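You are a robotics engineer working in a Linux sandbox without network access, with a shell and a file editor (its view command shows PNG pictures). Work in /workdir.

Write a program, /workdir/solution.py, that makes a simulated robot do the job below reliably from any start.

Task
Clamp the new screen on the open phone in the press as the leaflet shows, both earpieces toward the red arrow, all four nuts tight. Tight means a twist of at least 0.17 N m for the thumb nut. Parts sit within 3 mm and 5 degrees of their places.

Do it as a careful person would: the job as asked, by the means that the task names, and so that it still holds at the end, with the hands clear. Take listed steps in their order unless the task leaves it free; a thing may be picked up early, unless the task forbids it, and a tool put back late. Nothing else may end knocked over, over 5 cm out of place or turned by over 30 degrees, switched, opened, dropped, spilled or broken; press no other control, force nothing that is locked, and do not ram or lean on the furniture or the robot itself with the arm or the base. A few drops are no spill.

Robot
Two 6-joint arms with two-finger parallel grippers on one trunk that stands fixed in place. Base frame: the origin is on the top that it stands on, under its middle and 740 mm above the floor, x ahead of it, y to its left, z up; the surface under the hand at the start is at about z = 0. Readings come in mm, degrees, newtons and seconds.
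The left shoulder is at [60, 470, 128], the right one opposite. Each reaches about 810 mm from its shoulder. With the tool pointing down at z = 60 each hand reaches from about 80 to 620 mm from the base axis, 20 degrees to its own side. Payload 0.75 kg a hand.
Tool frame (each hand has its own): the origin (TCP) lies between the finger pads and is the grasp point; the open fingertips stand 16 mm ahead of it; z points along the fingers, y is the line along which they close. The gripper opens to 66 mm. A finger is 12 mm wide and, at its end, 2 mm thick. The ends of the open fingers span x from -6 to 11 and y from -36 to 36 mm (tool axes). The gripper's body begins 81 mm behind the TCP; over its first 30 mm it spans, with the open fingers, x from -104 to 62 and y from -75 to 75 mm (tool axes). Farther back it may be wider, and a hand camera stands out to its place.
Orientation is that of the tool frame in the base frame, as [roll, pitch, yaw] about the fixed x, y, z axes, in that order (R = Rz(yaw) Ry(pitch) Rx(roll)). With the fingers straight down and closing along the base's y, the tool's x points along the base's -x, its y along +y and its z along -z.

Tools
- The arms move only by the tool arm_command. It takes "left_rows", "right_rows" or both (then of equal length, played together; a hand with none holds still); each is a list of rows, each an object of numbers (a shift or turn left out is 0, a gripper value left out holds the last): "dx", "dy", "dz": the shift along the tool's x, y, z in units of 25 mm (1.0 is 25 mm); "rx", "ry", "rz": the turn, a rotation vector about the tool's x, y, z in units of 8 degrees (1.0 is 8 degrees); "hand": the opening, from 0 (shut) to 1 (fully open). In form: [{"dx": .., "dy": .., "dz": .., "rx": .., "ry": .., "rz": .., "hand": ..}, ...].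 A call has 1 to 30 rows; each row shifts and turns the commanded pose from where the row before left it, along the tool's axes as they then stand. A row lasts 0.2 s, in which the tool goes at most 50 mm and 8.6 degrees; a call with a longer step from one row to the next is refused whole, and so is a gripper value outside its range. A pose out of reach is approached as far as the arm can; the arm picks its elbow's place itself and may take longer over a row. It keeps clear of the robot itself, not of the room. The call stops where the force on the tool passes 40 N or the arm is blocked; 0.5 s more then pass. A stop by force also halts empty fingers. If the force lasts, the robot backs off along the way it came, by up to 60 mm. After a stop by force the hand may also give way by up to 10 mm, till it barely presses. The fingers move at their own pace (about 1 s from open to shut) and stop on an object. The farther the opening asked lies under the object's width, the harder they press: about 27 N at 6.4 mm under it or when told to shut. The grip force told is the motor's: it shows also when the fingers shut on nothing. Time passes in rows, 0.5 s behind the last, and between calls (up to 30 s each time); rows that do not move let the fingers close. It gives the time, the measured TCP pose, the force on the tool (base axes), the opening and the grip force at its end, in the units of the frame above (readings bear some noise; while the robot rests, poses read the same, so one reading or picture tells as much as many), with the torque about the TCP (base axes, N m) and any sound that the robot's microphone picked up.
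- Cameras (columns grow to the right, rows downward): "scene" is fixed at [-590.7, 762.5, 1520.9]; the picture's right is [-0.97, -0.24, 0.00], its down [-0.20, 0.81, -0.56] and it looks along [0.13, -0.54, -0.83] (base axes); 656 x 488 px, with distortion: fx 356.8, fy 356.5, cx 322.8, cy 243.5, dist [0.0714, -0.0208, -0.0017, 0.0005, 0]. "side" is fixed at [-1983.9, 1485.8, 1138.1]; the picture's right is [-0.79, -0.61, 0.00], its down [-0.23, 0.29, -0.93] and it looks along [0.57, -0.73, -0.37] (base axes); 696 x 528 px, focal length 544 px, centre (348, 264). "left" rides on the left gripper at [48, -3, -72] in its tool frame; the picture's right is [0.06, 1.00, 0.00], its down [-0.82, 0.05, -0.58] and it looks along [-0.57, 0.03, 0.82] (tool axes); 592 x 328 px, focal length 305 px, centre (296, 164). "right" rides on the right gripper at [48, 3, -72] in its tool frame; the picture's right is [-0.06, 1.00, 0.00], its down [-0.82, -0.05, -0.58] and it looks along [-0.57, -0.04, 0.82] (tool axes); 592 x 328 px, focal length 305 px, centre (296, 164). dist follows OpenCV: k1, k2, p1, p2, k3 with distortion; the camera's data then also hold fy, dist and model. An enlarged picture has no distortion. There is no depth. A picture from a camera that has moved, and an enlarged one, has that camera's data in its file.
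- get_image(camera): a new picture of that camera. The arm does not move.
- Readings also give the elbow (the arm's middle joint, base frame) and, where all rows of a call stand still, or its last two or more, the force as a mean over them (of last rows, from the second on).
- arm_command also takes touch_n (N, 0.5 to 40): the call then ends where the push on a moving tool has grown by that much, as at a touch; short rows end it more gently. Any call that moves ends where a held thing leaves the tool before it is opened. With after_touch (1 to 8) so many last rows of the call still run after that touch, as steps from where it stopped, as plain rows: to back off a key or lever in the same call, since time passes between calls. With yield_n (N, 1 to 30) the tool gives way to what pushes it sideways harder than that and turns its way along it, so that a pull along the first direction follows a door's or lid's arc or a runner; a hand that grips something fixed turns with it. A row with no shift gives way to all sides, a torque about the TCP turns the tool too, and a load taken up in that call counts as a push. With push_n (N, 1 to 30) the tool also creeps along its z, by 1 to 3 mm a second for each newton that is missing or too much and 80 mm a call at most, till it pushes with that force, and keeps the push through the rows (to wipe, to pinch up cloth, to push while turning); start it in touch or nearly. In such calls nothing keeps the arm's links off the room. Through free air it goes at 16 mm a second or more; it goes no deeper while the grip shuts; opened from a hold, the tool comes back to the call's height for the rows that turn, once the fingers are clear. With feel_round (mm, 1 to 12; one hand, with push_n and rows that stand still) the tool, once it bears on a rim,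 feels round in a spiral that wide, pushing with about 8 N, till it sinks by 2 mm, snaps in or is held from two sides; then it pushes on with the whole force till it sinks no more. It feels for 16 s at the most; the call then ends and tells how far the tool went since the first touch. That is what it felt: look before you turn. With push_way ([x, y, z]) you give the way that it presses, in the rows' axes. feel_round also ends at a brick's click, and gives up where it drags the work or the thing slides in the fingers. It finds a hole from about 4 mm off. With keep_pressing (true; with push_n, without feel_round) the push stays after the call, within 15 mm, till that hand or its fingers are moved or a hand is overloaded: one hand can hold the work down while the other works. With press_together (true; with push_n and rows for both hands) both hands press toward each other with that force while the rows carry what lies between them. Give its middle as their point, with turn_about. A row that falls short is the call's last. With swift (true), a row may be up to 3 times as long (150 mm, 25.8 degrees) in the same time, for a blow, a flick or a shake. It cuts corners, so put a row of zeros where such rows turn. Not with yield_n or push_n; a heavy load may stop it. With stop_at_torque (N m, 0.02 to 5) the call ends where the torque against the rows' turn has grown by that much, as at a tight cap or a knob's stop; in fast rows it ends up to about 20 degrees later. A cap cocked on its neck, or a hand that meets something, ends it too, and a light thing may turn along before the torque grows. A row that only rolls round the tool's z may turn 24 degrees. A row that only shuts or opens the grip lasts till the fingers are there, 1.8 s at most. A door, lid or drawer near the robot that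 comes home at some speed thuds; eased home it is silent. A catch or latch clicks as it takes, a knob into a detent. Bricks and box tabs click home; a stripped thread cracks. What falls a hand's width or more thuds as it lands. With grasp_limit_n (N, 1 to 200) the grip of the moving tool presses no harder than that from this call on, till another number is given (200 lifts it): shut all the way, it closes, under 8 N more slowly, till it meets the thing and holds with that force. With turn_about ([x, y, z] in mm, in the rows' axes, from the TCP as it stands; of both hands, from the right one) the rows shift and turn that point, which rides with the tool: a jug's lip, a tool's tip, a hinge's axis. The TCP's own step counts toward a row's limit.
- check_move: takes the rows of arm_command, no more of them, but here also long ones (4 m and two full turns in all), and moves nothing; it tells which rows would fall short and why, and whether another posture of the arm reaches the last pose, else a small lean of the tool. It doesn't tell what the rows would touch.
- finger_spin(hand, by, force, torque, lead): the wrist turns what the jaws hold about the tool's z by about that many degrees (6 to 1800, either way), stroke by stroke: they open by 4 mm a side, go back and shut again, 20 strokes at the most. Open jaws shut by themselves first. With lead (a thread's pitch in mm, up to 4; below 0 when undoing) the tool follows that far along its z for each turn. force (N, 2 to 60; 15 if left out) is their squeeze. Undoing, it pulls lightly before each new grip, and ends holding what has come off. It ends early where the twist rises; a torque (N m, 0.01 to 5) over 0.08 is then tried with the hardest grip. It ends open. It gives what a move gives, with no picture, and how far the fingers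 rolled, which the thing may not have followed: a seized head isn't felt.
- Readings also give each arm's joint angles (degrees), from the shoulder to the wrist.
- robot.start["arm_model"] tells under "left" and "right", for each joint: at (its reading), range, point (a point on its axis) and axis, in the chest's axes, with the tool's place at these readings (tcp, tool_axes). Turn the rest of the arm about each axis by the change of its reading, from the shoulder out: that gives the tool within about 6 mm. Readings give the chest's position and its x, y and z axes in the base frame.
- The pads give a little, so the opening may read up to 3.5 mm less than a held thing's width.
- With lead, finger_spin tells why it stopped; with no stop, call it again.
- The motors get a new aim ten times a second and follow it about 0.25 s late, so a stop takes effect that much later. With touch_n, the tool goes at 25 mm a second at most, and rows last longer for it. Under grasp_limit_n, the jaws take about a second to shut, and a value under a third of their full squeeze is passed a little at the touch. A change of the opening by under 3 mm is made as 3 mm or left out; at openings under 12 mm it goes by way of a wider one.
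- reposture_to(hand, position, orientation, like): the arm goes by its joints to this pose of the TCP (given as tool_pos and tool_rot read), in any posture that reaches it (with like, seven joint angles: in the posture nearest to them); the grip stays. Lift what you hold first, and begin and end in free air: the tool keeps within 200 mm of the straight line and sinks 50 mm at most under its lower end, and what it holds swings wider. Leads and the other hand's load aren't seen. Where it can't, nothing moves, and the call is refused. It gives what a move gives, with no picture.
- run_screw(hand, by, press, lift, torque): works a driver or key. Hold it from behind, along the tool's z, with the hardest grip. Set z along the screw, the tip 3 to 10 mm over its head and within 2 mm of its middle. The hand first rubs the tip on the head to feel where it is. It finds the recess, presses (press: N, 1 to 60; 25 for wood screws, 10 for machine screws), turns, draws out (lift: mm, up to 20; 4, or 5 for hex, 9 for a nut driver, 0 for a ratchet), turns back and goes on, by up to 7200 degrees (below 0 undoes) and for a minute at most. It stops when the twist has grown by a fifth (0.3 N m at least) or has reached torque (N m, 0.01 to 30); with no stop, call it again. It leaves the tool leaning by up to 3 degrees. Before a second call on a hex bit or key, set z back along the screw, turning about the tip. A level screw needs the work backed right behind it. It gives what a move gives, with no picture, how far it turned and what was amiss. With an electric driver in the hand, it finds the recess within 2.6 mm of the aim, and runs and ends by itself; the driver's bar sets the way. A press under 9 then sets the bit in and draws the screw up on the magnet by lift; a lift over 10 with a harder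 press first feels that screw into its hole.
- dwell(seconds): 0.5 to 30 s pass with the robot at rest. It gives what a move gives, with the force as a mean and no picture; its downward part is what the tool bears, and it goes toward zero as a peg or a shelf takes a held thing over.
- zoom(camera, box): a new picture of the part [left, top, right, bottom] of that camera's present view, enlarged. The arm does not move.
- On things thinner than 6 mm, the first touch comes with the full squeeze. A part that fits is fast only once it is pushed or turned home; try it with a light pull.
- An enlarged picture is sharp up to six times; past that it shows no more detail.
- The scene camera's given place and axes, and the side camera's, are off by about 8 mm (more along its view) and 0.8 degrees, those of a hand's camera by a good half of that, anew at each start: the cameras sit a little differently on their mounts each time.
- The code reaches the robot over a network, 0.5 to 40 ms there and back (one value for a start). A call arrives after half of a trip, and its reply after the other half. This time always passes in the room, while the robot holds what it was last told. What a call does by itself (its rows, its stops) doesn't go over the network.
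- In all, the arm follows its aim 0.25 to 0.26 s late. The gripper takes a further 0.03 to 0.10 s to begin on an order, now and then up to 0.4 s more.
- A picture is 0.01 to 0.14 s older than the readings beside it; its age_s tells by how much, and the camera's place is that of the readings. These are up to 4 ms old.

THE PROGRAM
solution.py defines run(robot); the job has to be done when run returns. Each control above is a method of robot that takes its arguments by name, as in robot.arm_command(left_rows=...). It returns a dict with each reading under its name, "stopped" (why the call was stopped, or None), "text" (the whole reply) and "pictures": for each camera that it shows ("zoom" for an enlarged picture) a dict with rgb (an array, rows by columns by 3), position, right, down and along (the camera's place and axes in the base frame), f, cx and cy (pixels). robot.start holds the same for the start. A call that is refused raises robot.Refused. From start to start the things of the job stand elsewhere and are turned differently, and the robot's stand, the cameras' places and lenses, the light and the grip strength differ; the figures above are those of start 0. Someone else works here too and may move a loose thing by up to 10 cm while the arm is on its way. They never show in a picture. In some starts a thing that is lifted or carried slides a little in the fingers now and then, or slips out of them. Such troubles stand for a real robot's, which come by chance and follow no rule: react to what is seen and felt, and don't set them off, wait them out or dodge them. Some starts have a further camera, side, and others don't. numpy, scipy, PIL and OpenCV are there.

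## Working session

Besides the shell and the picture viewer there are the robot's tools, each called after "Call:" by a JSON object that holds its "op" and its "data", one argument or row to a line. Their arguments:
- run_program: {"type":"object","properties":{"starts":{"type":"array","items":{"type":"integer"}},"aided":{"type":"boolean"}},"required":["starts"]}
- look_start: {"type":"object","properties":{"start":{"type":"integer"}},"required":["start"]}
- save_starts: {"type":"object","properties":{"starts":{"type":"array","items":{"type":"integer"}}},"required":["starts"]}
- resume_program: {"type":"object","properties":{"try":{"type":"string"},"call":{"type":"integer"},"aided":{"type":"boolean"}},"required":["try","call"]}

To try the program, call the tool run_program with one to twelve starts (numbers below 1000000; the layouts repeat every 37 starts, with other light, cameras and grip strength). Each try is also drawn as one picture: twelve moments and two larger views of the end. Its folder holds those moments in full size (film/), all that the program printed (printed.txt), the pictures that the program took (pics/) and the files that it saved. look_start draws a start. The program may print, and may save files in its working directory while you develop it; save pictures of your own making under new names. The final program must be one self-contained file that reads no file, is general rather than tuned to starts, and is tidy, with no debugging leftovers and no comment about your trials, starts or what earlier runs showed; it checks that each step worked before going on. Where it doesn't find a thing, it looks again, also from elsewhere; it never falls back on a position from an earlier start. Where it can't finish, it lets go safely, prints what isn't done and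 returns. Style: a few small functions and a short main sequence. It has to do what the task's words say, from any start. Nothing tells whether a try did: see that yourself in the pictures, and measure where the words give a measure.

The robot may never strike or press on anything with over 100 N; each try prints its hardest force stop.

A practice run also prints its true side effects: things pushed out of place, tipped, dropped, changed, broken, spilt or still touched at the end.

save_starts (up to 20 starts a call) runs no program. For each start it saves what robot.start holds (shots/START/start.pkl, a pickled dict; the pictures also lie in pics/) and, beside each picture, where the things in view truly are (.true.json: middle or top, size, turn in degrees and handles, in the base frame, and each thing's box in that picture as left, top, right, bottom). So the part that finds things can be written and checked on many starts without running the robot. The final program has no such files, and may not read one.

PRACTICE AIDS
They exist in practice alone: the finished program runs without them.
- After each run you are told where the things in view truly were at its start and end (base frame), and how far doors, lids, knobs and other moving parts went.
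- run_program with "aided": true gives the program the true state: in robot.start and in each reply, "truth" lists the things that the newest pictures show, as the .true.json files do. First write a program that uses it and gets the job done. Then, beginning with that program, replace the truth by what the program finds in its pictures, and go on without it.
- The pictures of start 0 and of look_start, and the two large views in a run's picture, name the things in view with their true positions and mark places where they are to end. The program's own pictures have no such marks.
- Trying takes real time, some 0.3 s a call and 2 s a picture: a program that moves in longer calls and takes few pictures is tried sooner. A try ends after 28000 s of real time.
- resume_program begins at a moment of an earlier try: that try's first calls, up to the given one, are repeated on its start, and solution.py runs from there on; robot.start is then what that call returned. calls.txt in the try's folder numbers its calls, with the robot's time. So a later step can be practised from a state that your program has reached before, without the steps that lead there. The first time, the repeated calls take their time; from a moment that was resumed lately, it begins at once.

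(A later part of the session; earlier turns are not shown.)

```bash
cd /workdir/runs; grep -v "^FORCE\|TEXT" 032_start48/out.txt | grep -v "regrip\|  turn" | awk '/DONE pressure plate/{p=1} p{print; n++} n>150{exit}' | cut -c1-200
```

```text
DONE pressure plate 604.5
PICK clamp bar right 604.5
  refit clamp bar [ 0.5 -0.1 -2.1  0.  -1.3 -0. ] z 8.5 lean 1 0.98 0.98 130
  refit thumb nut [ 0.1 -0.2 -0.   0.3 -0.3 -2. ] z 14.4 lean 0 0.94 0.94 60
  sits clamp bar [  23.4 -229.2  -54.1    0.7   -1.1   64.4]
  grip [ 1.  0.  9.  0. -0.  0.] 29.6 [ 40.  -8. 144.   1.  41. -26.] [ 68.  15. 101.   0.  62.  67.]
  refit clamp bar [-0.2 -0.1  0.6 -0.1  0.3 -0. ] z 9.2 lean 1 0.94 0.93 223
   hover [-0.72 -0.12  0.03] lag [-0.09 -0.1   0.1   0.28  0.04 -0.38] bias [ 0.04 -0.16 -0.28 -0.15  0.28 -0.15]
   sink 5.8 [-1.11 -0.33 -1.05] [0.5, 1.6, 6.4]
   sink 0.0 [-0.62  0.17 -0.1 ] [0.7, 0.9, 7.8]
  shut 17.1 [0.83 0.22 0.19] 22.9
  hold [ 0.4  0.  -1.5  0.   1.3 -0. ] 0.89 54 opening 17.1
   hover [-0.2   0.48 -0.73] lag [ 0.14  0.15 -0.06 -0.18 -0.04  0.14] bias [ 0.04 -0.18 -0.16 -0.15  0.17 -0.15]
   hover [ 0.17 -0.16 -0.1 ] lag [-0.22  0.08 -0.1   0.38  0.15 -0.35] bias [ 0.17 -0.05 -0.22 -0.32  0.14 -0.03]
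   sink 4.3 [-0.4   0.13 -0.1 ] [-0.1, 1.8, 5.2]
   sink 0.0 [-0.3   0.34  0.44] [-0.2, 0.2, 4.7]
  hold [ 0.1  0.  -0.1 -0.1  0.1 -0.1] 0.88 51 opening 17.1
  gate 17.799999999999997 True [-0.51 -0.52 12.34] [0. 0. 0.]
   sink 9.5 [-0.77  0.13  0.38] [-0.5, 2.3, 4.3]
   sink 4.8 [0.21 0.43 0.83] [0.5, -1.5, 5.1]
   sink 0.0 [ 0.01 -0.77 -1.91] [-2.4, -5.5, 4.3]
  refit clamp bar [-1.   1.4  2.1  0.   0.1 -0.3] z 64.7 lean 0 0.87 0.87 74
  sits clamp bar [-1.   1.4  2.1  0.   0.1 -0.3]
DONE clamp bar 649.3
ASIDE thumb nut right [ 180. -348.    7.] 0 649.3
  refit thumb nut [-0.1 -0.1  0.5 -0.1 -0.  -0.3] z 14.9 lean 0 0.84 0.84 54
  grip [-0. -0.  6.  0. -0. 45.] 37.0 to [ 148. -303.   14.    0.    0.   15.]
  refit thumb nut [ 0.1  0.  -0.4  0.   0.2  0.2] z 14.5 lean 0 0.89 0.86 114
   hover [-0.77 -0.19  0.16] lag [-0.04 -0.29  0.18  0.2  -0.02 -0.08] bias [ 0.17 -0.02 -0.24 -0.32  0.18 -0.03]
   sink 7.0 [-0.17  0.2  -0.16] [-0.8, 0.1, 8.3]
   sink 0.0 [-0.56  0.38 -0.1 ] [-1.0, 0.4, 8.0]
  shut 22.8 [-0.17 -1.26 -0.15] 23.3
  hold [-0.4  0.2  0.3 -0.  -0.   0.6] 1.0 45 opening 22.8
   hover [ 0.06 -1.19 -0.22] lag [-0.44 -0.1   0.14  0.3   0.04 -0.67] bias [ 0.17 -0.1  -0.16 -0.32  0.07 -0.03]
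   sink 3.9 [-0.7  -0.02  0.02] [-1.1, 0.3, 8.2]
   sink 0.0 [-0.71 -0.61 -1.83] [1.6, -0.1, 19.9]
  refit clamp bar [-0.9 -0.1 -0.3  2.4  0.7 -0.2] z 10.2 lean 3 0.97 0.97 124
PUSH clamp bar [ 179. -425.    5.] [ 163. -395.   22.   -6.   15.   40.] [55. -0. -0.] 727.0
   hover [-0.8   0.49  0.24] lag [-0.3   0.06 -0.07  0.49  0.2  -0.36] bias [ 0.17 -0.09 -0.02 -0.32 -0.12 -0.03]
   sink 7.9 [-0.6   0.58  0.32] [-0.4, 0.3, 7.0]
   sink 0.0 [-0.52  0.29  0.65] [0.2, 0.6, 8.3]
   candidate clamp bar [ 179. -425.   10.] 3 0.55 False
   candidate thumb nut [ 148. -303.   13.] 0 1.5 False
   candidate thumb nut [ 302. -443.   14.] 0 1.48 False
   candidate thumb nut [  42. -170.   14.] 0 1.43 False
   candidate thumb nut [ 380. -297.   15.] 0 1.34 False
   candidate guide pin [227.  12.  50.] 0 1.64 True
   candidate guide pin [198.  12.  50.] 0 1.64 True
   candidate guide pin [ 197. -123.   50.] 0 1.59 True
   candidate guide pin [ 227. -123.   50.] 0 1.4 True
   candidate guide pin [ 341. -300.   48.] 0 1.04 False
   candidate guide pin [ 341. -338.   48.] 0 1.03 False
   candidate guide pin [ 300. -229.   47.] 0 1.0 False
   candidate guide pin [ 341. -262.   48.] 0 1.0 False
   candidate guide pin [ 340. -227.   47.] 0 0.95 False
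   candidate guide pin [ 304. -264.   48.] 0 0.85 False
   candidate guide pin [ 299. -301.   48.] 0 0.84 False
   candidate guide pin [ 301. -338.   48.] 0 0.75 False
   candidate clamp bar [ 223. -430.   11.] 0 1.68 False
   candidate clamp bar [ 223. -430.   11.] 0 1.64 True
   candidate clamp bar [344. 160.  24.] 0 0.72 False
   candidate clamp bar [ 348. -311.   24.] 0 0.71 False
   candidate clamp bar [ 349. -257.   24.] 0 0.67 False
   candidate clamp bar [344. 131.  24.] 0 0.61 False
   candidate clamp bar [ 312. -347.   24.] 0 0.54 False
   candidate clamp bar [308.  96.  24.] 0 0.53 False
STOCK [(' nut', 148, -303, 6, 0), (' nut', 302, -443, 7, 0), (' nut', 42, -170, 7, 0), (' nut', 380, -296, 8, 0), (' bar', 223, -430, 6, 0)] missing []
PICK clamp bar right 776.3
  refit clamp bar [-0.5 -0.4 -1.8  0.5 -1.2 -0.1] z 9.1 lean 1 1.0 1.0 132
  sits clamp bar [  13.3 -412.7  -53.5    1.1   -0.7   67.1]
  grip [ 6.  0. 10.  0. 16.  0.] 29.6 [ 26. -10. 148. -11.  52. -34.] [65. 32. 74. 15. 79. 61.]
  refit clamp bar [ 0.1 -0.1  0.1 -0.  -0.1  0. ] z 9.2 lean 1 0.98 0.97 245
   hover [-0.74 -0.47 -0.08] lag [-0.08 -0.06  0.1   0.05  0.07  0.08] bias [ 0.17 -0.07 -0.09 -0.32  0.04 -0.03]
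   sink 5.5 [-0.74 -0.37  0.13] [0.2, 3.5, 7.3]
   sink 0.0 [ 0.01 -0.74 -0.01] [1.4, -1.0, 8.7]
  shut 17.1 [-0.22  0.96 -0.2 ] 23.1
  hold [ 0.1  0.1 -2.1 -0.   3.  -0.1] 0.67 36 opening 17.1
   hover [0.48 0.41 1.95] lag [-0.17 -0.   -0.33  0.29  0.33 -0.06] bias [ 0.17 -0.13 -0.02 -0.32  0.05 -0.03]
   hover [ 0.03 -0.07 -0.94] lag [-0.06  0.15 -0.04  0.12  0.05 -0.21] bias [ 0.01 -0.14 -0.32 -0.05  0.35 -0.08]
   sink 4.7 [-0.21 -0.35 -1.34] [0.8, 1.8, 5.8]
   sink 0.0 [ 0.1  -0.05 -0.28] [1.3, 2.8, 5.9]
  hold [-0.   0.   0.1 -0.  -0.  -0. ] 0.83 45 opening 17.1
  gate 17.799999999999997 True [ 0.34  0.18 12.86] [0. 0. 0.]
   sink 10.0 [ 0.22 -0.07  0.76] [-1.2, -2.2, 3.4]
   sink 5.0 [ 0.13  0.53 -0.11] [0.4, -0.7, 4.1]
   sink 0.0 [ 0.06 -0.68 -2.45] [2.5, 4.9, 9.6]
  refit clamp bar [0.2 0.8 0.3 0.1 0.6 0. ] z 62.9 lean 1 0.89 0.89 92
  sits clamp bar [0.2 0.8 0.3 0.1 0.6 0. ]
DONE clamp bar 859.7
PICK thumb nut right 859.7
  refit thumb nut [-0.3 -0.  -0.1 -0.1 -0.1  1.7] z 13.9 lean 0 1.0 1.0 64
  sits thumb nut [-152.3  -37.9  -67.9   -0.1   -0.1  -13. ]
  grip [  0.  -0.   6.   0.  -0. 105.] 37.0 [ 94.   4. 129.   0.  45. -14.] [75. 25. 82.  0. 71. -1.]
  refit thumb nut [-0.  0. -0.  0. -0.  0.] z 13.9 lean 0 0.5 0.0 64
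  refit thumb nut [ 0.  0.  0. -0.  0. -0.] z 13.9 lean 0 0.0 0.0 0
TROUBLE the thumb nut is no longer where it was 868.8
   candidate thumb nut [ 147. -303.   13.] 0 1.51 False
   candidate thumb nut [ 379. -296.   15.] 0 1.49 False
   candidate thumb nut [ 302. -443.   14.] 0 1.36 False
   candidate thumb nut [  41. -170.   14.] 0 0.55 False
   candidate guide pin [198.  12.  50.] 0 1.6 True
   candidate guide pin [227.  12.  50.] 0 1.59 True
   candidate guide pin [ 226. -123.   50.] 0 1.54 True
   candidate guide pin [ 197. -123.   50.] 0 1.44 True
   candidate guide pin [ 341. -224.   48.] 0 1.01 False
   candidate guide pin [ 341. -337.   48.] 0 0.96 False
   candidate guide pin [ 341. -300.   48.] 0 0.9 False
   candidate guide pin [ 341. -262.   48.] 0 0.89 False
   candidate guide pin [ 303. -225.   48.] 0 0.81 False
   candidate guide pin [ 302. -336.   48.] 0 0.8 False
   candidate guide pin [ 303. -263.   48.] 0 0.76 False
   candidate guide pin [ 301. -300.   48.] 0 0.75 False
   candidate thumb nut [  66. -216.   14.] 0 1.69 False
   candidate thumb nut [  66. -216.   14.] 0 1.68 True
   candidate thumb nut [ -77. -471.   14.] 0 0.83 False
   candidate thumb nut [263.  45.  14.] 0 0.82 True
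   candidate thumb nut [258.  45.  14.] 0 0.68 True
   candidate thumb nut [174.  45.  14.] 0 0.68 True
   candidate thumb nut [ -69. -465.   14.] 0 0.49 False
STOCK [(' nut', 147, -303, 6, 0), (' nut', 379, -296, 8, 0), (' nut', 302, -443, 7, 0), (' nut', 66, -216, 7, 0)] missing []
PICK thumb nut right 915.7
  refit thumb nut [-0.  -0.3  0.8 -0.1  0.   1.5] z 14.3 lean 0 0.98 0.98 63
  sits thumb nut [-141.   -89.1  -67.5   -0.1    0.   -13.5]
  grip [-0. -0.  6.  0. -0. 75.] 37.0 [ 89.  -4. 138.   0.  43.  11.] [75. 25. 82.  0. 71. -1.]
  refit thumb nut [-0.1  0.  -0.1  0.2 -0.1 -0.1] z 14.2 lean 0 0.94 0.88 120
   hover [-0.11  0.32  0.88] lag [ 0.09 -0.03 -0.19 -0.11  0.3  -0.19] bias [0. 0. 0. 0. 0. 0.]
   sink 6.6 [-0.01  0.52  1.03] [-1.1, 1.6, 7.2]
   sink 0.0 [0.04 1.02 1.49] [0.4, -0.9, 6.7]
  shut 22.8 [-0.03 -0.32 -1.33] 23.1
  hold [-0.4  0.1  0.1  0.1 -0.5 -0.4] 0.86 37 opening 22.8
   hover [-0.03  0.8   0.69] lag [ 0.14  0.11 -0.32 -0.25  0.21  0.08] bias [ 0.   -0.1  -0.09  0.    0.09  0.  ]
   hover [ 0.04  0.23 -0.11] lag [-0.03  0.05 -0.07  0.07  0.02 -0.19] bias [ 0.13  0.   -0.37 -0.22  0.28  0.07]
   sink 0.0 [0.06 0.03 0.08] [0.0, 1.4, 8.0]
  hold [ 0.1  0.   0.1 -0.1 -0.3  0.9] 0.72 31 opening 22.8
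  gate 2.5999999999999996 True [ 0.01 -0.13 -0.15] [0. 0. 0.]
   sink 0.0 [ 0.06  0.02 -1.81] [2.1, 8.8, 14.9]
  refit thumb nut [-0.2  0.4  0.4  0.2  0.4 12. ] z 81.7 lean 0 0.75 0.75 48
  nut [-0.42 -0.21  0.35] reckoned 10.94
DONE thumb nut 991.5
SCREW left [179.  -17.5  81.3] 949.5
   hover [ 0.03 -0.67  1.82] lag [-0.    0.01 -0.37 -0.03  0.3  -0.15] bias [0. 0. 0. 0. 0. 0.]
   hover [-0.06 -0.17  0.93] lag [-0.01  0.04 -0.26  0.01  0.29 -0.16] bias [-0.    0.01 -0.33 -0.02  0.27 -0.13]
   hover [-0.97  0.04  1.89] lag [ 0.01 -0.29  0.13 -0.29 -0.03  0.02] bias [-0.    0.01 -0.33 -0.02  0.27 -0.13]
   hover [ 0.37  0.12 -1.  ] lag [-0.09  0.24 -0.22  0.33  0.25 -0.23] bias [ 0.   -0.26 -0.21 -0.28  0.24 -0.11]
   hover [ 0.26  0.22 -1.  ] lag [-0.04  0.17 -0.1   0.2   0.14 -0.09] bias [ 0.   -0.26 -0.21 -0.28  0.24 -0.11]
   hover [-0.74 -0.48  0.41] lag [-0.17  0.03 -0.14  0.2   0.09 -0.26] bias [ 0.   -0.26 -0.21 -0.28  0.24 -0.11]
   hover [ 0.48 -0.09 -0.83] lag [-0.08  0.28 -0.31  0.34  0.3  -0.1 ] bias [ 0.   -0.26 -0.21 -0.28  0.24 -0.11]
   hover [-0.24 -0.38 -0.64] lag [-0.12  0.08 -0.02  0.21 -0.08 -0.25] bias [ 0.   -0.26 -0.21 -0.28  0.24 -0.11]
  refit thumb nut [-0.1 -0.3  0.2  0.3 -0.1  7.7] z 76.5 lean 0 0.66 0.66 42
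  nut [ 0.27 -0.2   0.22] reckoned 5.91
PICK thumb nut right 996.4
```

```bash
cd /workdir/dev; cat src/70_handling.py
```

```text
# ---------------------------------------------------------------- taking things up and setting them down

PADS = flat(PAD_MIDDLE, 0, 10)  # a held thing pivots about this point of the tool
NUDGES = [(0, 0), (0, 0), (.8, 0), (-.8, 0), (0, .8), (0, -.8), (1.2, 1.2), (-1.2, -1.2)]


def refit(bench, thing, views, shift, tilt, others=()):
    """Correct a thing's pose by these views; False if they do not show it there.  others: further guesses."""
    doubt = (shift, shift, shift, tilt, tilt, 10 if thing.kind is NUT else tilt)
    fit = examine(bench, thing, [thing.pose, *others], views, doubt)
    log('  refit', thing.kind.name, twist(inv(thing.pose) @ fit.pose).round(1), 'z', fit.pose[2, 3].round(1), 'lean', round(lean_of(fit.pose)), round(fit.match, 2), round(fit.worst, 2), int(fit.count))
    DATA.append(('refit', thing.kind.name, thing.pose, fit.pose, doubt, [pack(view) for view in views], names(views[0].blockers), fit.merit))
    rivals = [other for other in bench.things if other is not thing]
    least = .37 if thing.kind is NUT and apart(fit.pose, bench.press) < 140 else .55  # black nuts on the dark press
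    if fit.merit > least and fit.worst > least - .13 and not overlaps(Thing(thing.kind, fit.pose), rivals, 4):
        thing.pose = fit.pose
    return thing.pose is fit.pose


def identify(bench, thing, view):
    """Find out just how a thing lies that is known only roughly; False if it is not there."""
    kind, middle = thing.kind, pose(thing.middle)
    if kind is not NUT:
        return refit(bench, thing, [view], 4, 3) or refit(bench, thing, [view], 6, 10)
    flipped = middle @ kind.lying(180)
    if refit(bench, thing, [view], 3.5, 3, [middle @ kind.lying(), flipped]) and thing_matches(thing, view):
        return True
    return refit(bench, thing, [view], 4, 12, [raised(middle, 4) @ kind.lying(roll, yaw)
                                               for roll in (30, 60, 90, 120, 150) for yaw in range(0, 360, 30)])


def thing_matches(thing, view):
    return Fit(thing.kind.shape, thing.pose, [view], [.1] * 6, [2], False).match > .78


def look_over(bench, arm, thing, tool):
    """Look closely at a thing and its neighbours, from near a pose of the tool; returns the view."""
    vantages = bench.vantages(arm, thing.middle)
    if not len(vantages):
        raise Trouble('the %s cannot be looked at' % thing.kind.name)
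    nearness = abs(arm.joints_for(vantages) - arm.joints_for(tool)) @ [1, 1, 1, 1, 1, .5]
    for vantage_point in vantages[np.argsort(nearness)[[0, min(5, len(vantages) - 1)]]]:
        view = view_from(bench, arm, vantage_point, thing)
        if identify(bench, thing, view):
            for other in bench.things:
                if other is not thing and not other.seated and other.kind is NUT and thing.distance(other.middle) < 35:
                    identify(bench, other, view)
            if thing.kind is NUT and 45 < lean_of(thing.pose) < 135:
                find_collar(bench, arm, thing, view, vantages)
            return view
    bench.ghosts.append(thing)
    raise Trouble('the %s is not where it was' % thing.kind.name)


def view_from(bench, arm, tool, thing):
    bench.travel(arm, tool, FULL_OPENING)
    return arm.close_up(thing.points(30))


def find_collar(bench, arm, nut, view, vantages):
    """Settle which end of a nut on its side has the collar, by looking at it from both ends."""
    sides = ((vantages @ arm.mount)[:, :3, 3] - nut.middle) @ nut.pose[:3, 2]
    views = [view_from(bench, arm, vantages[index], nut) for index in (sides.argmin(), sides.argmax())]
    refit(bench, nut, views + [view], 2, 4, [nut.pose @ pose((0, 0, -NUT_HEAD_HEIGHT), (180, 0, 0))])


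def check_grip(arm, kind):
    if not -4.5 < arm.opening - kind.size[1] < 2.5:
        raise Trouble('the fingers do not hold the %s' % kind.name)


def refit_hold(bench, arm, slide):
    """Correct where the load sits in the fingers, having slid that far at most; returns how far it has pivoted."""
    kind, shape = arm.load.kind, arm.load.kind.shape
    check_grip(arm, kind)
    if kind in (BED, PAD):
        shape = slab_shape(RED if kind is BED else GREEN, arm.opening + .4)
    held = Thing(kind, arm.tool @ arm.hold)
    view = arm.close_up(held.points(6))
    block([view], held, bench.obstacles(), 20)
    for wide in (1, 3):
        doubt = np.array([slide * wide, .6, 1.5 * wide, 1, 5 * wide, 8 if kind is NUT else 1.5])
        fit = Fit(placed(shape, inv(PADS) @ arm.hold), view.tool @ PADS, [view], doubt)
        change = inv(view.tool @ PADS) @ fit.pose
        log('  hold', twist(change).round(1), round(fit.match, 2), int(fit.count), 'opening', arm.opening)
        DATA.append(('hold', kind.name, held.pose, fit.pose @ inv(PADS) @ arm.hold, None, [pack(view)], names(view.blockers), fit.merit))
        if fit.match > .55 + .05 * wide and fit.count > 13:
            arm.hold = PADS @ change @ inv(PADS) @ arm.hold
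            return twist(change)[4]
    return 0


def pick_up(bench, thing, move, view):
    arm, kind = move.arm, thing.kind
    bench.travel(arm, arm.leaned(raised(thing.pose @ move.grip, 32)), move.opening)
    near = arm.close_up(thing.points(8))
    if not (refit(bench, thing, [view, near], 1.5, 1.5) or refit(bench, thing, [near], 1.5, 1)):
        raise Trouble('the %s is no longer where it was' % kind.name)
    tool = thing.pose @ move.grip
    arm.hover(raised(tool, min(thing.points()[:, 2].max() - apply(tool, TIP * UP)[2] + 4, 24)), .9)
    if not arm.sink(tool, 9):
        raise Trouble('the fingers do not get down beside the %s' % kind.name)
    arm.set_fingers(0)
    log('  shut', arm.opening, arm.tool[:3, 3] - tool[:3, 3], arm.reply[arm.side + '_finger_force'])
    check_grip(arm, kind)
    slip = twist(inv(arm.tool) @ tool) * [1, 0, 1, 0, 1, 0]
    arm.load, arm.hold = thing, pose(slip[:3], slip[3:]) @ inv(move.grip)
    arm.rise(15)


def lower_into(bench, arm, target, gates=()):
    """Bring the load down to its place.  gates: how high above that its underside enters something narrow."""
    kind, top, between_pins = arm.load.kind, max([*gates, 2]), len(gates) > 1
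    foot = -kind.size[2] * UP
    bench.travel(arm, arm.leaned(raised(target @ inv(arm.hold), top + 13)))
    for nudge in NUDGES:
        refit_hold(bench, arm, 2.5)
        goal = pose(arm.shift * between_pins + [*nudge, 0]) @ target @ inv(arm.hold)
        if not arm.reaches(goal, WORK_ELBOW - 8):
            break
        arm.hover(raised(goal, top + 3.5), .45 if gates else 1.5, apply(arm.hold, foot))
        for gate in gates:
            sunk, pivot = arm.sink(raised(goal, max(gate - 5, 0))), refit_hold(bench, arm, .8)
            log('  gate', gate, sunk, apply(inv(target) @ arm.tool @ arm.hold, foot) - foot, arm.shift)
            if not sunk or abs(pivot) > 3:
                break
        else:
            arm.sink(raised(goal, -2))
            if arm.tool[2, 3] < goal[2, 3] + 3.5 or not gates:
                return
        if between_pins and abs(pivot) > 3 and gate != top:
            arm.shift = arm.shift - np.sign(pivot) * .7 * unit(arm.tool[:3, 0] * [1, 1, 0])
        arm.rise(goal[2, 3] + top + 9 - arm.tool[2, 3])
    raise Trouble('the %s does not go into its place' % kind.name)


def set_down(bench, arm, target):
    """Bring the load down to where it can wait, which for an upright pin is a hole."""
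    lower_into(bench, arm, target, [PIN_DEPTH] if arm.load.kind is PIN and lean_of(target) < 15 else [])


def let_go(arm):
    """Open the fingers and draw the hand clear."""
    if arm.load:
        arm.load.pose, arm.load = arm.tool @ arm.hold, None
    arm.set_fingers(arm.opening + 10)
    arm.glide(arm.leaned(raised(arm.tool, 14), WORK_ELBOW), 3)
    arm.glide(arm.leaned(raised(arm.tool, 38)), 15, FULL_OPENING)


def put_aside(bench, thing, goal=None):
    """Move a thing to a free place, from where it is easy to take to its goal; False if it cannot be gripped."""
    if goal is None:
        goal = next((stud for stud in bench.studs if thing.kind is NUT and bench.vacant(stud)), bench.press)
    move = bench.plan_aside(thing, bench.arms, goal)
    if not move:
        return False
    log('ASIDE', thing.kind.name, move.arm.side, thing.middle.round(), round(lean_of(thing.pose)), move.arm.reply['clock'])
    view = look_over(bench, move.arm, thing, thing.pose @ move.grip)
    move = bench.plan_aside(thing, [move.arm], goal)
    if move and not riders(bench, thing):
        log('  grip', twist(move.grip @ DOWN).round(), move.opening, 'to', twist(move.target).round())
        pick_up(bench, thing, move, view)
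        set_down(bench, move.arm, move.target)
        let_go(move.arm)
    return True


def push_out(bench, thing):
    """Push a thing that the fingers cannot get round out into the open; False if they find no room for that."""
    arm = bench.nearest(thing.pose)
    push = bench.plan_push(thing, arm)
    if push:
        look_over(bench, arm, thing, push[0])
        push = bench.plan_push(thing, arm)
    if not push:
        return False
    tool, shift = push
    log('PUSH', thing.kind.name, thing.middle.round(), twist(tool @ DOWN).round(), shift.round(), arm.reply['clock'])
    bench.travel(arm, raised(tool, 32), 0)
    arm.hover(raised(tool, 16), 1.5)
    if arm.sink(tool, 9):
        arm.glide(pose(shift) @ tool, 4)
    let_go(arm)
    take_stock(bench, look_around(bench))
    return True


def neighbours(bench, thing, within):
    """The loose things near a thing, nearest first."""
    gaps = {other: thing.distance(other.points()).min() for other in bench.things
            if other is not thing and not other.seated}
    return sorted((other for other in gaps if gaps[other] < within), key=gaps.get)


def riders(bench, thing):
    """The things that lie on a thing or lean on it."""
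    return [other for other in neighbours(bench, thing, 3.5)
            if apply(inv(thing.pose), other.middle)[2] > 1 and other.middle[2] > thing.middle[2] + 3]
```

```bash
cd /workdir/runs; grep -v "^FORCE\|TEXT" 032_start70/out.txt | grep -v "regrip\|  turn\|candidate" | awk '/DONE pressure plate/{p=1} p{print; n++} n>170{exit}' | cut -c1-170
```

```text
DONE pressure plate 655.0
PICK clamp bar right 655.0
  refit clamp bar [-0.5  0.1 -0.1 -1.7  0.3 -0.2] z 10.3 lean 2 0.98 0.98 129
  sits clamp bar [-221.   235.3  -52.3   -1.6    0.7  -23.8]
  grip [ 30.  -0.  12.  37.  -0. 176.] 24.6 [ 31.  27.  96. -27.  46.  70.] [ 73.  39.  66. -25.  72.  77.]
   rooms [14.27] 4
  refit clamp bar [-0.  -0.  -0.1  0.  -0.4  0.3] z 10.2 lean 2 0.81 0.65 214
   hover [-0.16 -0.16 -2.13] lag [ 0.04  0.33 -0.12 -0.11  0.16 -0.12] bias [-0.03 -0.32 -0.3  -0.12  0.08 -0.1 ]
   hover [-0.55 -1.    0.49] lag [-0.07 -0.2   0.24  0.01 -0.05  0.11] bias [ 0.01 -0.03 -0.41 -0.22  0.22 -0.21]
   hover [-0.26 -0.18  0.6 ] lag [ 0.03 -0.12  0.11 -0.11 -0.01  0.27] bias [-0.03 -0.13 -0.29 -0.21  0.2  -0.16]
   sink 0.0 [ 0.36 -0.07  0.65] [-0.9, 0.3, 4.8]
  shut 16.9 [-0.85 -0.15 -0.66] 25.9
   rooms [20] 1
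  hold [ 0.3  0.  -1.9  0.3  0.7  0. ] 0.8 67 opening 16.9
   hover [0.61 0.37 0.63] lag [ 0.05  0.05 -0.11 -0.27  0.02  0.12] bias [-0.03 -0.18 -0.23 -0.21  0.1  -0.16]
   hover [ 0.08 -0.85  0.06] lag [-0.1  -0.09  0.06  0.22  0.1  -0.26] bias [ 0.01 -0.13 -0.33 -0.46  0.11 -0.05]
   hover [ 0.22  0.02 -0.23] lag [-0.04 -0.    0.03  0.03 -0.07 -0.11] bias [-0.04 -0.18 -0.3  -0.35  0.16 -0.18]
   sink 4.4 [ 0.48  0.   -0.14] [1.4, 2.2, 5.3]
   sink 0.0 [ 0.35 -0.4   0.72] [0.1, 2.8, 5.3]
  hold [ 0.3  0.1 -0.4  0.2  0.1  0.1] 0.75 63 opening 16.9
  gate 17.799999999999997 True [ 1.39 -0.68 13.56] [0. 0. 0.]
   sink 10.3 [0.62 0.39 0.96] [3.9, 14.1, 2.7]
   sink 5.2 [ 0.44 -0.12 -4.11] [-1.0, 1.9, 9.0]
   sink 0.0 [ 0.27 -0.53 -9.2 ] [0.3, 8.2, 16.3]
  hold [-0.  -0.1 -0.2  0.1  0.9 -0.2] 0.75 62 opening 16.9
   hover [0.11 0.34 0.67] lag [-0.09 -0.06 -0.11  0.27 -0.   -0.21] bias [-0.04 -0.24 -0.24 -0.35  0.07 -0.18]
   sink 3.9 [0.97 0.15 1.75] [-2.1, -7.8, 1.1]
   sink 0.0 [0.99 0.31 0.71] [-4.2, -10.3, 0.8]
  hold [ 0.1  0.  -0.2  0.   0.1  0.1] 0.76 64 opening 16.9
  gate 17.799999999999997 True [ 1.46  0.31 11.99] [0. 0. 0.]
   sink 6.9 [ 0.89 -0.5  -2.77] [-0.5, 5.9, 9.7]
   sink 0.0 [ 0.8  -0.61 -9.62] [-3.2, 1.6, 15.8]
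  hold [-0.  -0.   0.1 -0.1  0.2  0. ] 0.8 66 opening 16.9
   hover [-0.63 -0.43 -1.29] lag [ 0.08  0.24 -0.19 -0.03  0.36 -0.06] bias [-0.04 -0.28 -0.32 -0.35  0.06 -0.18]
   hover [ 0.46 -0.2  -0.24] lag [-0.11  0.03 -0.07  0.18  0.03 -0.24] bias [ 0.03 -0.07 -0.49 -0.38  0.38 -0.23]
   sink 4.3 [-0.06 -0.75 -2.74] [-6.0, -16.0, 0.4]
   sink 0.0 [-0.25 -0.65 -6.96] [-2.2, -2.2, 9.0]
  hold [ 0.1  0.1 -0.   0.1  0.   0.2] 0.81 67 opening 16.9
  gate 17.799999999999997 False [-0.84 -1.01 20.02] [0. 0. 0.]
  hold [ 0.1 -0.  -0.1 -0.  -0.  -0. ] 0.78 65 opening 16.9
   hover [0.67 0.4  1.01] lag [-0.05 -0.2   0.21 -0.07 -0.35  0.06] bias [ 0.03 -0.07 -0.49 -0.38  0.38 -0.23]
   hover [-0.35  0.1  -0.8 ] lag [-0.05  0.08 -0.09  0.25  0.05 -0.24] bias [-0.01 -0.25 -0.31 -0.44  0.06 -0.17]
   sink 4.6 [ 0.5  -0.31 -0.29] [-1.5, -2.1, 4.0]
   sink 0.0 [ 0.76 -0.1  -0.46] [0.5, 2.7, 6.0]
  hold [-0.  -0.  -0.1  0.1  0.1 -0. ] 0.76 63 opening 16.9
  gate 17.799999999999997 True [ 1.81 -0.38 13.03] [0. 0. 0.]
   sink 10.0 [ 0.22 -0.29 -0.77] [-0.6, 0.5, 4.7]
   sink 5.0 [ 0.25 -0.51 -4.96] [0.4, 4.4, 10.8]
   sink 0.0 [ 0.16 -0.52 -9.86] [-6.4, -11.7, 11.9]
  hold [-0.2 -0.1  0.2 -0.1  0.3  0. ] 0.76 63 opening 16.9
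   hover [ 0.03 -0.6   1.05] lag [-0.08 -0.11 -0.09  0.22  0.23 -0.26] bias [-0.01 -0.13 -0.45 -0.44  0.21 -0.17]
   hover [ 0.69 -0.2  -0.29] lag [-0.02  0.07 -0.02 -0.16  0.03 -0.25] bias [-0.08 -0.22 -0.52 -0.25  0.41 -0.4 ]
   hover [-0.95  0.27 -0.88] lag [ 0.13 -0.03  0.26 -0.13 -0.24  0.41] bias [-0.1  -0.19 -0.53 -0.33  0.43 -0.53]
   hover [-0.12  0.78  0.17] lag [-0.09 -0.12  0.09  0.3  -0.33 -0.04] bias [-0.03 -0.2  -0.4  -0.39  0.31 -0.32]
   hover [-0.31  0.05 -1.24] lag [-0.02  0.16 -0.11  0.16  0.09 -0.18] bias [-0.07 -0.26 -0.36 -0.24  0.14 -0.34]
   hover [ 0.51 -0.52  0.7 ] lag [-0.01  0.03 -0.16 -0.12  0.26  0.22] bias [-0.08 -0.18 -0.41 -0.16  0.19 -0.43]
   sink 3.9 [ 0.39 -1.08 -2.84] [0.0, 1.7, 7.8]
   sink 0.0 [-0.18 -1.99 -6.89] [1.6, 10.1, 13.2]
  hold [0.1 0.1 0.1 0.1 0.2 0. ] 0.8 66 opening 16.9
  gate 17.799999999999997 False [ 0.12 -3.38 19.74] [0. 0. 0.]
  hold [-0.1 -0.1  0.1 -0.1  0.  -0. ] 0.81 69 opening 16.9
   hover [-0.34 -0.46  0.05] lag [ 0.04 -0.21  0.38 -0.08 -0.24  0.2 ] bias [-0.08 -0.18 -0.41 -0.16  0.19 -0.43]
   hover [-0.34  0.14 -0.64] lag [ 0.09  0.17 -0.14 -0.13  0.16  0.12] bias [-0.05 -0.37 -0.07 -0.24 -0.03 -0.25]
   sink 4.6 [ 0.79 -0.16 -0.59] [1.5, 3.9, 6.8]
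   sink 0.0 [ 1.37  0.13 -0.07] [0.7, 3.1, 5.2]
  hold [ 0.1  0.1 -0.1 -0.   0.   0.1] 0.8 67 opening 16.9
  gate 17.799999999999997 True [ 1.93  0.79 12.62] [0. 0. 0.]
   sink 9.8 [ 0.85 -0.07  0.2 ] [0.7, 3.6, 5.3]
   sink 4.9 [ 0.9  -1.09 -4.55] [-0.4, 7.3, 12.4]
   sink 0.0 [ 0.82 -1.11 -9.39] [-6.6, -16.7, 8.5]
  hold [ 0.  -0.  -0.1  0.1  0.4 -0. ] 0.77 65 opening 16.9
   hover [ 1.56 -0.17  1.42] lag [-0.1  -0.02 -0.17 -0.16  0.11 -0.21] bias [-0.05 -0.19 -0.31 -0.24  0.18 -0.25]
   hover [-1.55  0.07 -2.13] lag [ 0.04  0.05  0.2   0.3  -0.16  0.03] bias [-0.14 -0.21 -0.46 -0.38  0.28 -0.44]
   hover [-0.38  0.17 -0.47] lag [ 0.12  0.06  0.06 -0.23 -0.02  0.05] bias [-0.12 -0.18 -0.36 -0.22  0.2  -0.42]
   sink 4.5 [-0.38 -0.31 -2.34] [-3.4, -14.1, 2.8]
   sink 0.0 [-0.67 -0.62 -6.88] [-1.2, -1.4, 9.7]
  hold [ 0.1 -0.   0.   0.   0.  -0.1] 0.83 70 opening 16.9
  gate 17.799999999999997 False [-2.08 -2.6  20.11] [0. 0. 0.]
  hold [-0.   0.   0.1  0.  -0.   0. ] 0.79 67 opening 16.9
   hover [-0.25  0.23 -0.47] lag [ 0.04  0.06 -0.   -0.02 -0.03 -0.04] bias [-0.12 -0.18 -0.36 -0.22  0.2  -0.42]
   sink 4.5 [ 0.    0.13 -0.67] [-0.4, 2.1, 5.4]
   sink 0.0 [ 0.27  0.03 -0.25] [-0.4, 2.3, 5.0]
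  hold [ 0.  -0.1 -0.1  0.2  0.1 -0.2] 0.83 70 opening 16.9
  gate 17.799999999999997 True [ 1.83  1.17 12.85] [0. 0. 0.]
   sink 10.0 [-0.23 -0.09  0.44] [1.6, 10.2, 9.4]
   sink 5.0 [-0.2  -0.51 -4.57] [-2.0, -2.7, 8.7]
   sink 0.0 [-0.37 -1.32 -9.27] [-1.9, 5.8, 15.1]
TROUBLE the clamp bar does not go into its place 816.5
   rooms [20] 1
  hold [ 0.1 -0.1 -0.1  0.1  0.9 -0.2] 0.81 67 opening 16.9
   hover [1.74 0.5  2.76] lag [-0.01 -0.2  -0.1  -0.29 -0.12 -0.13] bias [0. 0. 0. 0. 0. 0.]
   hover [ 0.75 -0.83  2.18] lag [-0.02 -0.08 -0.33 -0.    0.57 -0.11] bias [-0.01 -0.18 -0.09 -0.26 -0.1  -0.12]
   hover [0.53 0.46 0.18] lag [-0.02  0.11 -0.28  0.24  0.19 -0.3 ] bias [-0.02 -0.21 -0.25 -0.26  0.18 -0.17]
   sink 3.6 [-0.02 -0.48 -0.52] [-11.3, -5.9, 2.6]
   sink 0.0 [-1.29 -0.53 -3.86] [2.4, 2.3, 9.9]
STOCK [(' bar', 402, -359, 4, 1), (' nut', 292, -258, 8, 0), (' nut', 328, -404, 7, 0), (' nut', 241, -270, 8, 0), (' nut', 439, -103, 7, 0), (' bar', 546, -276, 5, 0)] m
PICK clamp bar right 880.4
  refit clamp bar [ 0.4  0.5 -0.9 -0.3 -1.  -0.1] z 8.5 lean 1 0.98 0.98 130
  sits clamp bar [  80.3 -315.8  -54.1   -0.5   -1.3   38.3]
  grip [ 1.  0.  9.  0. -0.  0.] 29.6 [ 18.  13. 117.  -0.  50. -23.] [58. 33. 73. -0. 76. 55.]
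  refit clamp bar [ 0.   0.  -0.1 -0.  -0.1 -0. ] z 8.5 lean 1 0.54 0.0 130
  refit clamp bar [ 0.  0.  0. -0.  0. -0.] z 8.5 lean 1 0.0 0.0 0
TROUBLE the clamp bar is no longer where it was 923.9
STOCK [(' bar', 546, -276, 6, 0), (' nut', 241, -269, 8, 0), (' nut', 292, -257, 8, 0), (' nut', 439, -103, 8, 0), (' nut', 327, -404, 7, 0), (' bar', 409, -437, 6, 0)] m
PICK clamp bar right 967.2
  refit clamp bar [-0.1 -1.1 -1.6 -0.4 -1.2  0.1] z 9.0 lean 1 0.97 0.97 128
  sits clamp bar [  87.5 -395.4  -53.6   -0.3   -1.3   24. ]
  grip [ 1.  0.  9.  0. -0.  0.] 29.6 [  5.  11. 119.   0.  50. -22.] [58. 33. 73. -0. 76. 55.]
  refit clamp bar [-0.  -0.   0.2 -0.2  0.2 -0. ] z 9.1 lean 1 0.94 0.91 226
   hover [ 1.41 -0.38  1.77] lag [-0.12 -0.12 -0.25  0.08  0.15 -0.49] bias [0. 0. 0. 0. 0. 0.]
   hover [-0.29  0.33  0.35] lag [ 0.03 -0.03 -0.04  0.06  0.17  0.28] bias [-0.11 -0.11 -0.23  0.08  0.14 -0.44]
   sink 5.8 [-0.7   0.19  0.07] [2.4, -0.1, 6.0]
   sink 0.0 [0.29 0.46 0.34] [2.4, -0.2, 6.3]
  shut 16.9 [-0.4  -0.27 -0.44] 25.2
  hold [ 0.2 -0.1 -1.9  0.1  1.7  0.2] 0.88 56 opening 16.9
   hover [0.09 0.74 0.5 ] lag [ 0.18 -0.02 -0.06 -0.34 -0.09  0.65] bias [-0.11 -0.08 -0.3   0.08  0.3  -0.44]
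   hover [-0.07 -0.57  0.48] lag [-0.08 -0.41  0.59  0.13 -0.54 -0.21] bias [ 0.05 -0.09 -0.35 -0.23  0.22  0.15]
   hover [-0.27  0.27 -0.04] lag [-0.    0.21 -0.35  0.11  0.38 -0.04] bias [ 0.01 -0.3  -0.06 -0.17 -0.05  0.04]
   sink 4.3 [-0.17  0.04  0.64] [1.3, 2.3, 6.4]
   sink 0.0 [-0.34  0.18  0.08] [1.3, 2.5, 5.4]
  hold [ 0.   0.  -0.1  0.1  0.2 -0. ] 0.9 56 opening 16.9
  gate 17.799999999999997 True [-0.12 -0.56 12.72] [0. 0. 0.]
   sink 9.7 [0.01 0.48 1.76] [1.6, -0.2, 3.7]
   sink 4.9 [ 0.03  0.54 -0.51] [-0.7, 0.7, 3.7]
   sink 0.0 [ 0.05  0.38 -2.29] [1.9, 4.2, 8.0]
  refit clamp bar [-0.3  0.9  1.2  0.  -0.8  0.2] z 63.8 lean 1 0.83 0.83 70
  sits clamp bar [-0.3  0.9  1.2  0.  -0.8  0.2]
DONE clamp bar 1052.5
  refit clamp bar [-1.   0.9 -0.3 -1.5 -0.1 -0.3] z 10.5 lean 2 0.88 0.88 116
PUSH clamp bar [ 546. -277.    5.] [ 499. -246.   21.   11.  -31.   39.] [ 20. -51.  -0.] 1072.2
   hover [ 0.36 -0.21 -0.48] lag [-0.07  0.11 -0.1   0.11  0.1  -0.42] bias [ 0.01 -0.27 -0.21 -0.17  0.08  0.04]
   sink 8.2 [-0.42  0.18 -0.17] [2.4, 1.4, 6.3]
   sink 0.0 [ 0.2   0.04 -0.76] [2.6, -0.2, 6.0]
STOCK [(' nut', 241, -269, 8, 0), (' nut', 291, -257, 8, 0), (' nut', 327, -403, 7, 0), (' nut', 439, -103, 7, 0), (' bar', 576, -305, 5, 0)] missing []
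ASIDE clamp bar right [ 576. -305.    5.] 0 1121.8
  refit clamp bar [-0.   0.9  0.7 -0.2  0.2 -0.2] z 11.0 lean 0 0.9 0.9 119
  grip [-19.   0.   9.   0. -32.   0.] 29.6 to [148.  28.  10.   0.   0.  90.]
  refit clamp bar [ 1.7 -0.3 -1.  -1.3 -0.2  0.1] z 10.0 lean 2 0.72 0.54 179
   hover [ 0.47 -1.05 -0.09] lag [-0.05  0.05 -0.03 -0.39  0.08 -0.19] bias [ 0.01 -0.25 -0.17 -0.17 -0.01  0.04]
   hover [-0.23  0.72  0.12] lag [ 0.07  0.04 -0.18  0.37  0.29 -0.2 ] bias [-0.04 -0.21 -0.2  -0.51  0.07 -0.13]
   sink 0.0 [ 0.33  0.18 -0.43] [3.5, 1.5, 6.0]
  shut 16.9 [-0.42 -0.19  0.23] 24.9
   rooms [20] 1
  hold [ 0.6 -0.  -1.1 -0.2  0.3 -0.1] 0.72 58 opening 16.9
   hover [-0.33  0.22  1.  ] lag [ 0.09 -0.19  0.26  0.14 -0.46  0.32] bias [-0.04 -0.16 -0.27 -0.51  0.13 -0.13]
   sink 0.0 [-0.33 -1.04 -2.94] [0.9, 2.8, 9.4]
PICK clamp bar left 1158.2
  refit clamp bar [ 0.6 -0.2 -2.3  1.8  1.3 -0.2] z 8.5 lean 2 0.96 0.96 127
  sits clamp bar [-172.1   -2.8  -54.1    0.4    1.8   89.8]
  grip [ -1.   0.   9.   0.  -0. 180.] 29.6 [-77.  26.  94.  -4.  59.  15.] [-58.  34.  70.  -2.  76. -57.]
  refit clamp bar [ 0.   0.   0.2  0.6 -0.1  0. ] z 8.7 lean 2 0.91 0.83 203
   hover [-0.12 -0.88  2.08] lag [ 0.06 -0.11 -0.26 -0.24  0.28 -0.3 ] bias [0. 0. 0. 0. 0. 0.]
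   hover [ 0.28 -0.41 -0.47] lag [-0.06  0.08 -0.03  0.21 -0.12 -0.11] bias [ 0.05 -0.1  -0.24 -0.22  0.25 -0.27]
   sink 6.2 [ 0.74 -0.13  0.04] [1.9, -3.2, 6.1]
   sink 0.0 [ 0.57 -0.44 -0.25] [0.9, -3.3, 5.2]
  shut 17.1 [-0.57  0.44  0.25] 25.4
  hold [ 0.5 -0.  -1.5 -0.2  1.1 -0.5] 0.78 40 opening 16.9
   hover [ 0.61 -0.47  0.52] lag [-0.06  0.04 -0.17  0.21  0.02  0.09] bias [ 0.05 -0.09 -0.24 -0.22  0.18 -0.27]
   hover [-0.52  0.2   1.41] lag [-0.07 -0.27  0.2   0.07 -0.06  0.11] bias [ 0.   -0.05 -0.4  -0.02  0.2  -0.19]
   hover [-0.53  0.08 -0.12] lag [ 0.05 -0.13  0.24 -0.24 -0.19 -0.11] bias [-0.03 -0.18 -0.3   0.01  0.17 -0.14]
   sink 4.3 [-0.27 -0.26 -0.61] [2.5, -3.0, 5.4]
   sink 0.0 [0.06 0.23 0.01] [2.4, -4.0, 5.3]
  hold [ 0.   0.  -0.1 -0.   0.2 -0.1] 0.8 41 opening 16.9
  gate 17.799999999999997 True [ 0.33 -0.21 12.94] [0. 0. 0.]
   sink 9.9 [ 0.57 -0.18  0.38] [-0.5, -0.5, 4.1]
   sink 4.9 [-0.32  0.22 -0.57] [1.4, -2.2, 5.1]
   sink 0.0 [-0.17  0.42 -1.17] [5.9, -11.1, 10.6]
  refit clamp bar [ 0.5  0.8  1.2 -0.1  0.4  0. ] z 63.8 lean 0 0.83 0.83 65
  sits clamp bar [ 0.5  0.8  1.2 -0.1  0.4  0. ]
DONE clamp bar 1255.7
PICK thumb nut right 1206.1
```

```bash
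cd /workdir/runs; for s in 58 49 63; do echo == $s; grep -v "^FORCE\|TEXT" 032_start$s/out.txt | grep -v "regrip\|  turn\|candidate\|hover\|sink" | grep -B6 -A16 "slipped" | cut -c1-200; done
```

```text
== 58
  refit pressure plate [ 1.  -0.1 -0.6 -0.2  0.2 -0. ] z 6.6 lean 0 1.0 1.0 98
  sits pressure plate [-223.4   17.   -46.    -0.3    0.1  -79.3]
  grip [ 1.  0. 11.  0. -0.  0.] 66 [ 60.   2. 133.  -1.  46.  46.] [ 71.  31.  76.  -1.  73. -22.]
  refit pressure plate [ 0.   0.  -0.2  1.  -0.3  0. ] z 6.3 lean 1 0.89 0.75 157
  shut 57.5 [0.88 0.53 0.03] 33.0
STOP stopped in row 12 (right hand): the held thing left the tool; the commanded pose is now th [217.1   -0.31 118.75] [ 72.  29.  69.  -1.  82. -22.] 623.5
TROUBLE the pressure plate slipped out of the fingers 623.5
STOCK [(' bar', 103, -15, 3, 0), (' bar', 341, -382, 5, 0), (' nut', 304, -24, 8, 0), (' nut', 335, 67, 7, 0), (' nut', 164, -152, 7, 0), (' nut', 211, -355, 8, 0), ('late', 218, -6, 49, 0)] missing [
PICK pressure plate left 694.3
  refit pressure plate [-0.8 -0.2 -1.7  0.3  0.5 -0.2] z 51.3 lean 0 1.0 1.0 96
  sits pressure plate [-2.7 -0.7 -1.3  0.2  0.4 -0.8]
PICK clamp bar right 668.1
  refit clamp bar [ 0.8 -0.1  1.   0.8 -0.9 -0. ] z 9.2 lean 1 0.98 0.98 130
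  sits clamp bar [-113.7   28.3  -53.4    1.    -0.5    8.5]
  grip [3. 0. 9. 0. 8. 0.] 29.6 [81. 30. 89.  7. 63. 66.] [66. 26. 84.  7. 74. 61.]
  refit clamp bar [-0.  -0.   0.2  0.1 -0.3  0. ] z 9.4 lean 1 0.9 0.83 227
  shut 17.0 [0.12 0.38 0.07] 32.8
  hold [ 0.1 -0.  -0.4  0.1  0.6 -0.3] 0.8 52 opening 17.0
  hold [-0.1  0.   0.3  0.  -0.3  0. ] 0.86 56 opening 16.8
  gate 17.799999999999997 True [ 0.14 -0.25 12.6 ] [0. 0. 0.]
  refit clamp bar [-0.9 -0.5  0.3  0.  -0.7 -0.2] z 62.9 lean 1 0.87 0.87 87
  sits clamp bar [-0.9 -0.5  0.3  0.  -0.7 -0.2]
DONE clamp bar 759.0
== 49
  refit screen [-0.1  0.  -0.4  0.  -0.1 -0. ] z 16.6 lean 0 0.98 0.98 213
  sits screen [220.1 -39.6 -20.    0.1  -0.1   0. ]
  grip [ -1.   0.  13.   0.  -0. 180.] 66 [-55.   7. 123.   5.  49.  35.] [-74.  35.  73.   4.  71.  17.]
  refit screen [-0.1 -0.2 -0.1 -0.4  0.2  0.1] z 16.5 lean 0 0.97 0.96 362
  shut 57.0 [ 0.16 -0.06 -0.89] 26.7
STOP stopped in row 6 (left hand): the held thing left the tool; the commanded pose is now the  [216.26  -2.51 112.74] [-74.  31.  67.   4.  81.  17.] 482.2
TROUBLE the screen slipped out of the fingers 482.2
STOCK [('pad', 334, 216, 18, 0), (' bar', 305, 10, 5, 0), ('late', 54, -124, 4, 1), (' nut', 163, -236, 7, 0), (' nut', 353, -110, 6, 0), (' nut', 188, -377, 8, 0), (' nut', 262, -167, 6, 0), (' bar',
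PICK screen left 553.0
  refit screen [0.6 0.5 0.1 1.  0.4 0. ] z 32.8 lean 22 1.0 1.0 215
  sits screen [117.5 -34.6  -3.8  13.   18.3   5.7]
  grip [ -1.   0.  13.   0.  -0. 180.] 66 [-53.  14. 111. -23.  49.  48.] [-74.  35.  73.   4.  71.  17.]
  refit screen [-0.  -0.1  0.  -0.4  0.3  0.1] z 32.8 lean 22 0.96 0.92 344
  shut 57.0 [ 0.43  0.1  -0.12] 27.4
  hold [-0.2  0.1  0.3  0.2  0.1  0.2] 0.99 141 opening 57.0
  hold [-0.1  0.  -0.   0.   0.  -0. ] 0.99 140 opening 57.0
  gate 36.4 True [ 0.08  0.06 31.08] [0. 0. 0.]
  hold [-0. -0. -0.  0.  0. -0.] 1.0 142 opening 57.0
  gate 16.0 True [ 0.35 -0.08 10.73] [0. 0. 0.]
  refit screen [-0.5 -0.1  0.8 -0.1 -0.1  0.2] z 37.4 lean 0 0.94 0.94 139
  sits screen [-0.5 -0.1  0.8 -0.1 -0.1  0.2]
DONE screen 617.0
PICK pad left 617.0
== 63
  refit screen [ 0.7 -0.2 -0.3  0.1 -0.1 -0.1] z 16.9 lean 0 1.0 1.0 223
  sits screen [220.5 -39.2 -19.7  -0.1  -0.1  -0. ]
  grip [  3.  -0.  15.  25.  -0. 178.] 66 [-35.  24.  97. -16.  53.  68.] [-56.  49.  47.  -9.  72.  39.]
  refit screen [ 0.1 -0.1  0.1 -0.2 -0.1  0.1] z 17.0 lean 0 0.97 0.94 360
  shut 56.8 [1.41 0.63 0.53] 28.1
STOP stopped in row 4 (left hand): the held thing left the tool; the commanded pose is now the  [414.51 167.16 119.21] [-35.  17.  89. -13.  66.  63.] 574.6
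TROUBLE the screen slipped out of the fingers 574.6
STOCK [('pad', 489, 162, 18, 0), (' bar', 165, -266, 5, 0), (' bar', 589, -352, 5, 0), ('late', 178, -48, 4, 0), (' nut', 356, -419, 6, 0), (' nut', 309, -224, 7, 0), (' nut', 425, -456, 7, 0), ('reen
PICK screen left 645.8
  refit screen [ 0.7 -0.3  0.4 -0.1 -0.5 -0.2] z 17.0 lean 0 1.0 1.0 226
  sits screen [213.6 -33.6 -19.6   0.1  -0.1   3.2]
  grip [  3.  -0.  15.  25.  -0. 178.] 66 [-37.  23.  98. -15.  51.  63.] [-56.  49.  47.  -9.  72.  39.]
  refit screen [-0.3 -0.1 -0.4 -0.2  0.2 -0. ] z 16.6 lean 0 0.98 0.95 367
  shut 56.8 [0.93 0.42 0.49] 28.2
  hold [-0.2  0.1 -0.1  0.3  0.1  0. ] 0.99 146 opening 56.8
  hold [ 0. -0.  0.  0. -0.  0.] 1.0 148 opening 56.8
  gate 36.4 True [ 0.93  0.52 25.27] [0. 0. 0.]
  hold [ 0.  0. -0. -0.  0. -0.] 1.0 148 opening 56.8
  gate 16.0 True [-0.06  0.24 12.87] [0. 0. 0.]
  refit screen [-1.9 -1.   0.3  0.   0.2  0. ] z 36.9 lean 0 0.95 0.95 127
  sits screen [-1.9 -1.   0.3  0.   0.2  0. ]
DONE screen 710.8
PICK pad left 710.8
--
  refit clamp bar [-0.3  0.5  0.3  0.7 -0.  -0.3] z 10.3 lean 1 0.95 0.95 125
  sits clamp bar [-219.6  332.4  -52.3    0.9    0.1  -12.4]
  grip [  2.  -0.   9.  25.  -0. 178.] 29.6 [ 17.  35.  80. -14.  52.  38.] [ 62.  37.  66. -17.  70.  69.]
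  refit clamp bar [ 0.3 -0.   0.8  0.  -0.8 -0.1] z 11.1 lean 1 0.93 0.9 209
  shut 16.8 [0.63 0.28 0.32] 27.2
STOP stopped in row 5 (right hand): the held thing left the tool; the commanded pose is now the [ 588.15 -349.67  102.45] [ 17.  30.  71. -11.  66.  35.] 1025.1
TROUBLE the clamp bar slipped out of the fingers 1025.1
STOCK [(' nut', 309, -224, 7, 0), (' nut', 356, -419, 6, 0), (' nut', 425, -456, 7, 0), (' bar', 587, -345, 6, 0), (' nut', 576, 61, 84, 9)] missing []
PICK clamp bar right 1068.3
  refit clamp bar [-1.3  0.1 -1.  -0.8  0.3  0.1] z 9.6 lean 1 0.96 0.96 127
  sits clamp bar [-218.9  325.6  -53.    -0.7    0.6  -36.8]
  grip [-15.   0.   9. -13.   0. 180.] 29.6 [11. 52. 47.  3. 85. 50.] [  61.   38.   63.  -10.   75. -115.]
  refit clamp bar [ 0.  -0.   0.  -0.1  0.4  0.1] z 9.7 lean 1 0.93 0.89 205
  shut 16.8 [0.41 0.58 1.45] 28.6
   rooms [20] 1
  hold [-0.2  0.1 -0.5  0.1  1.3 -0. ] 0.67 32 opening 16.8
  hold [ 0.2 -0.   0.4  0.1 -1.2 -0.2] 0.73 35 opening 16.8
  gate 17.799999999999997 True [-0.73  0.31 11.66] [0. 0. 0.]
  refit clamp bar [ 1.1  0.6  0.5  0.1  0.3 -0.1] z 63.1 lean 0 0.88 0.88 73
  sits clamp bar [ 1.1  0.6  0.5  0.1  0.3 -0.1]
DONE clamp bar 1163.6
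PICK thumb nut right 1163.6
  refit thumb nut [ 0.2  0.3  0.2 -0.1 -0.  -5.6] z 14.3 lean 0 0.97 0.97 62
```

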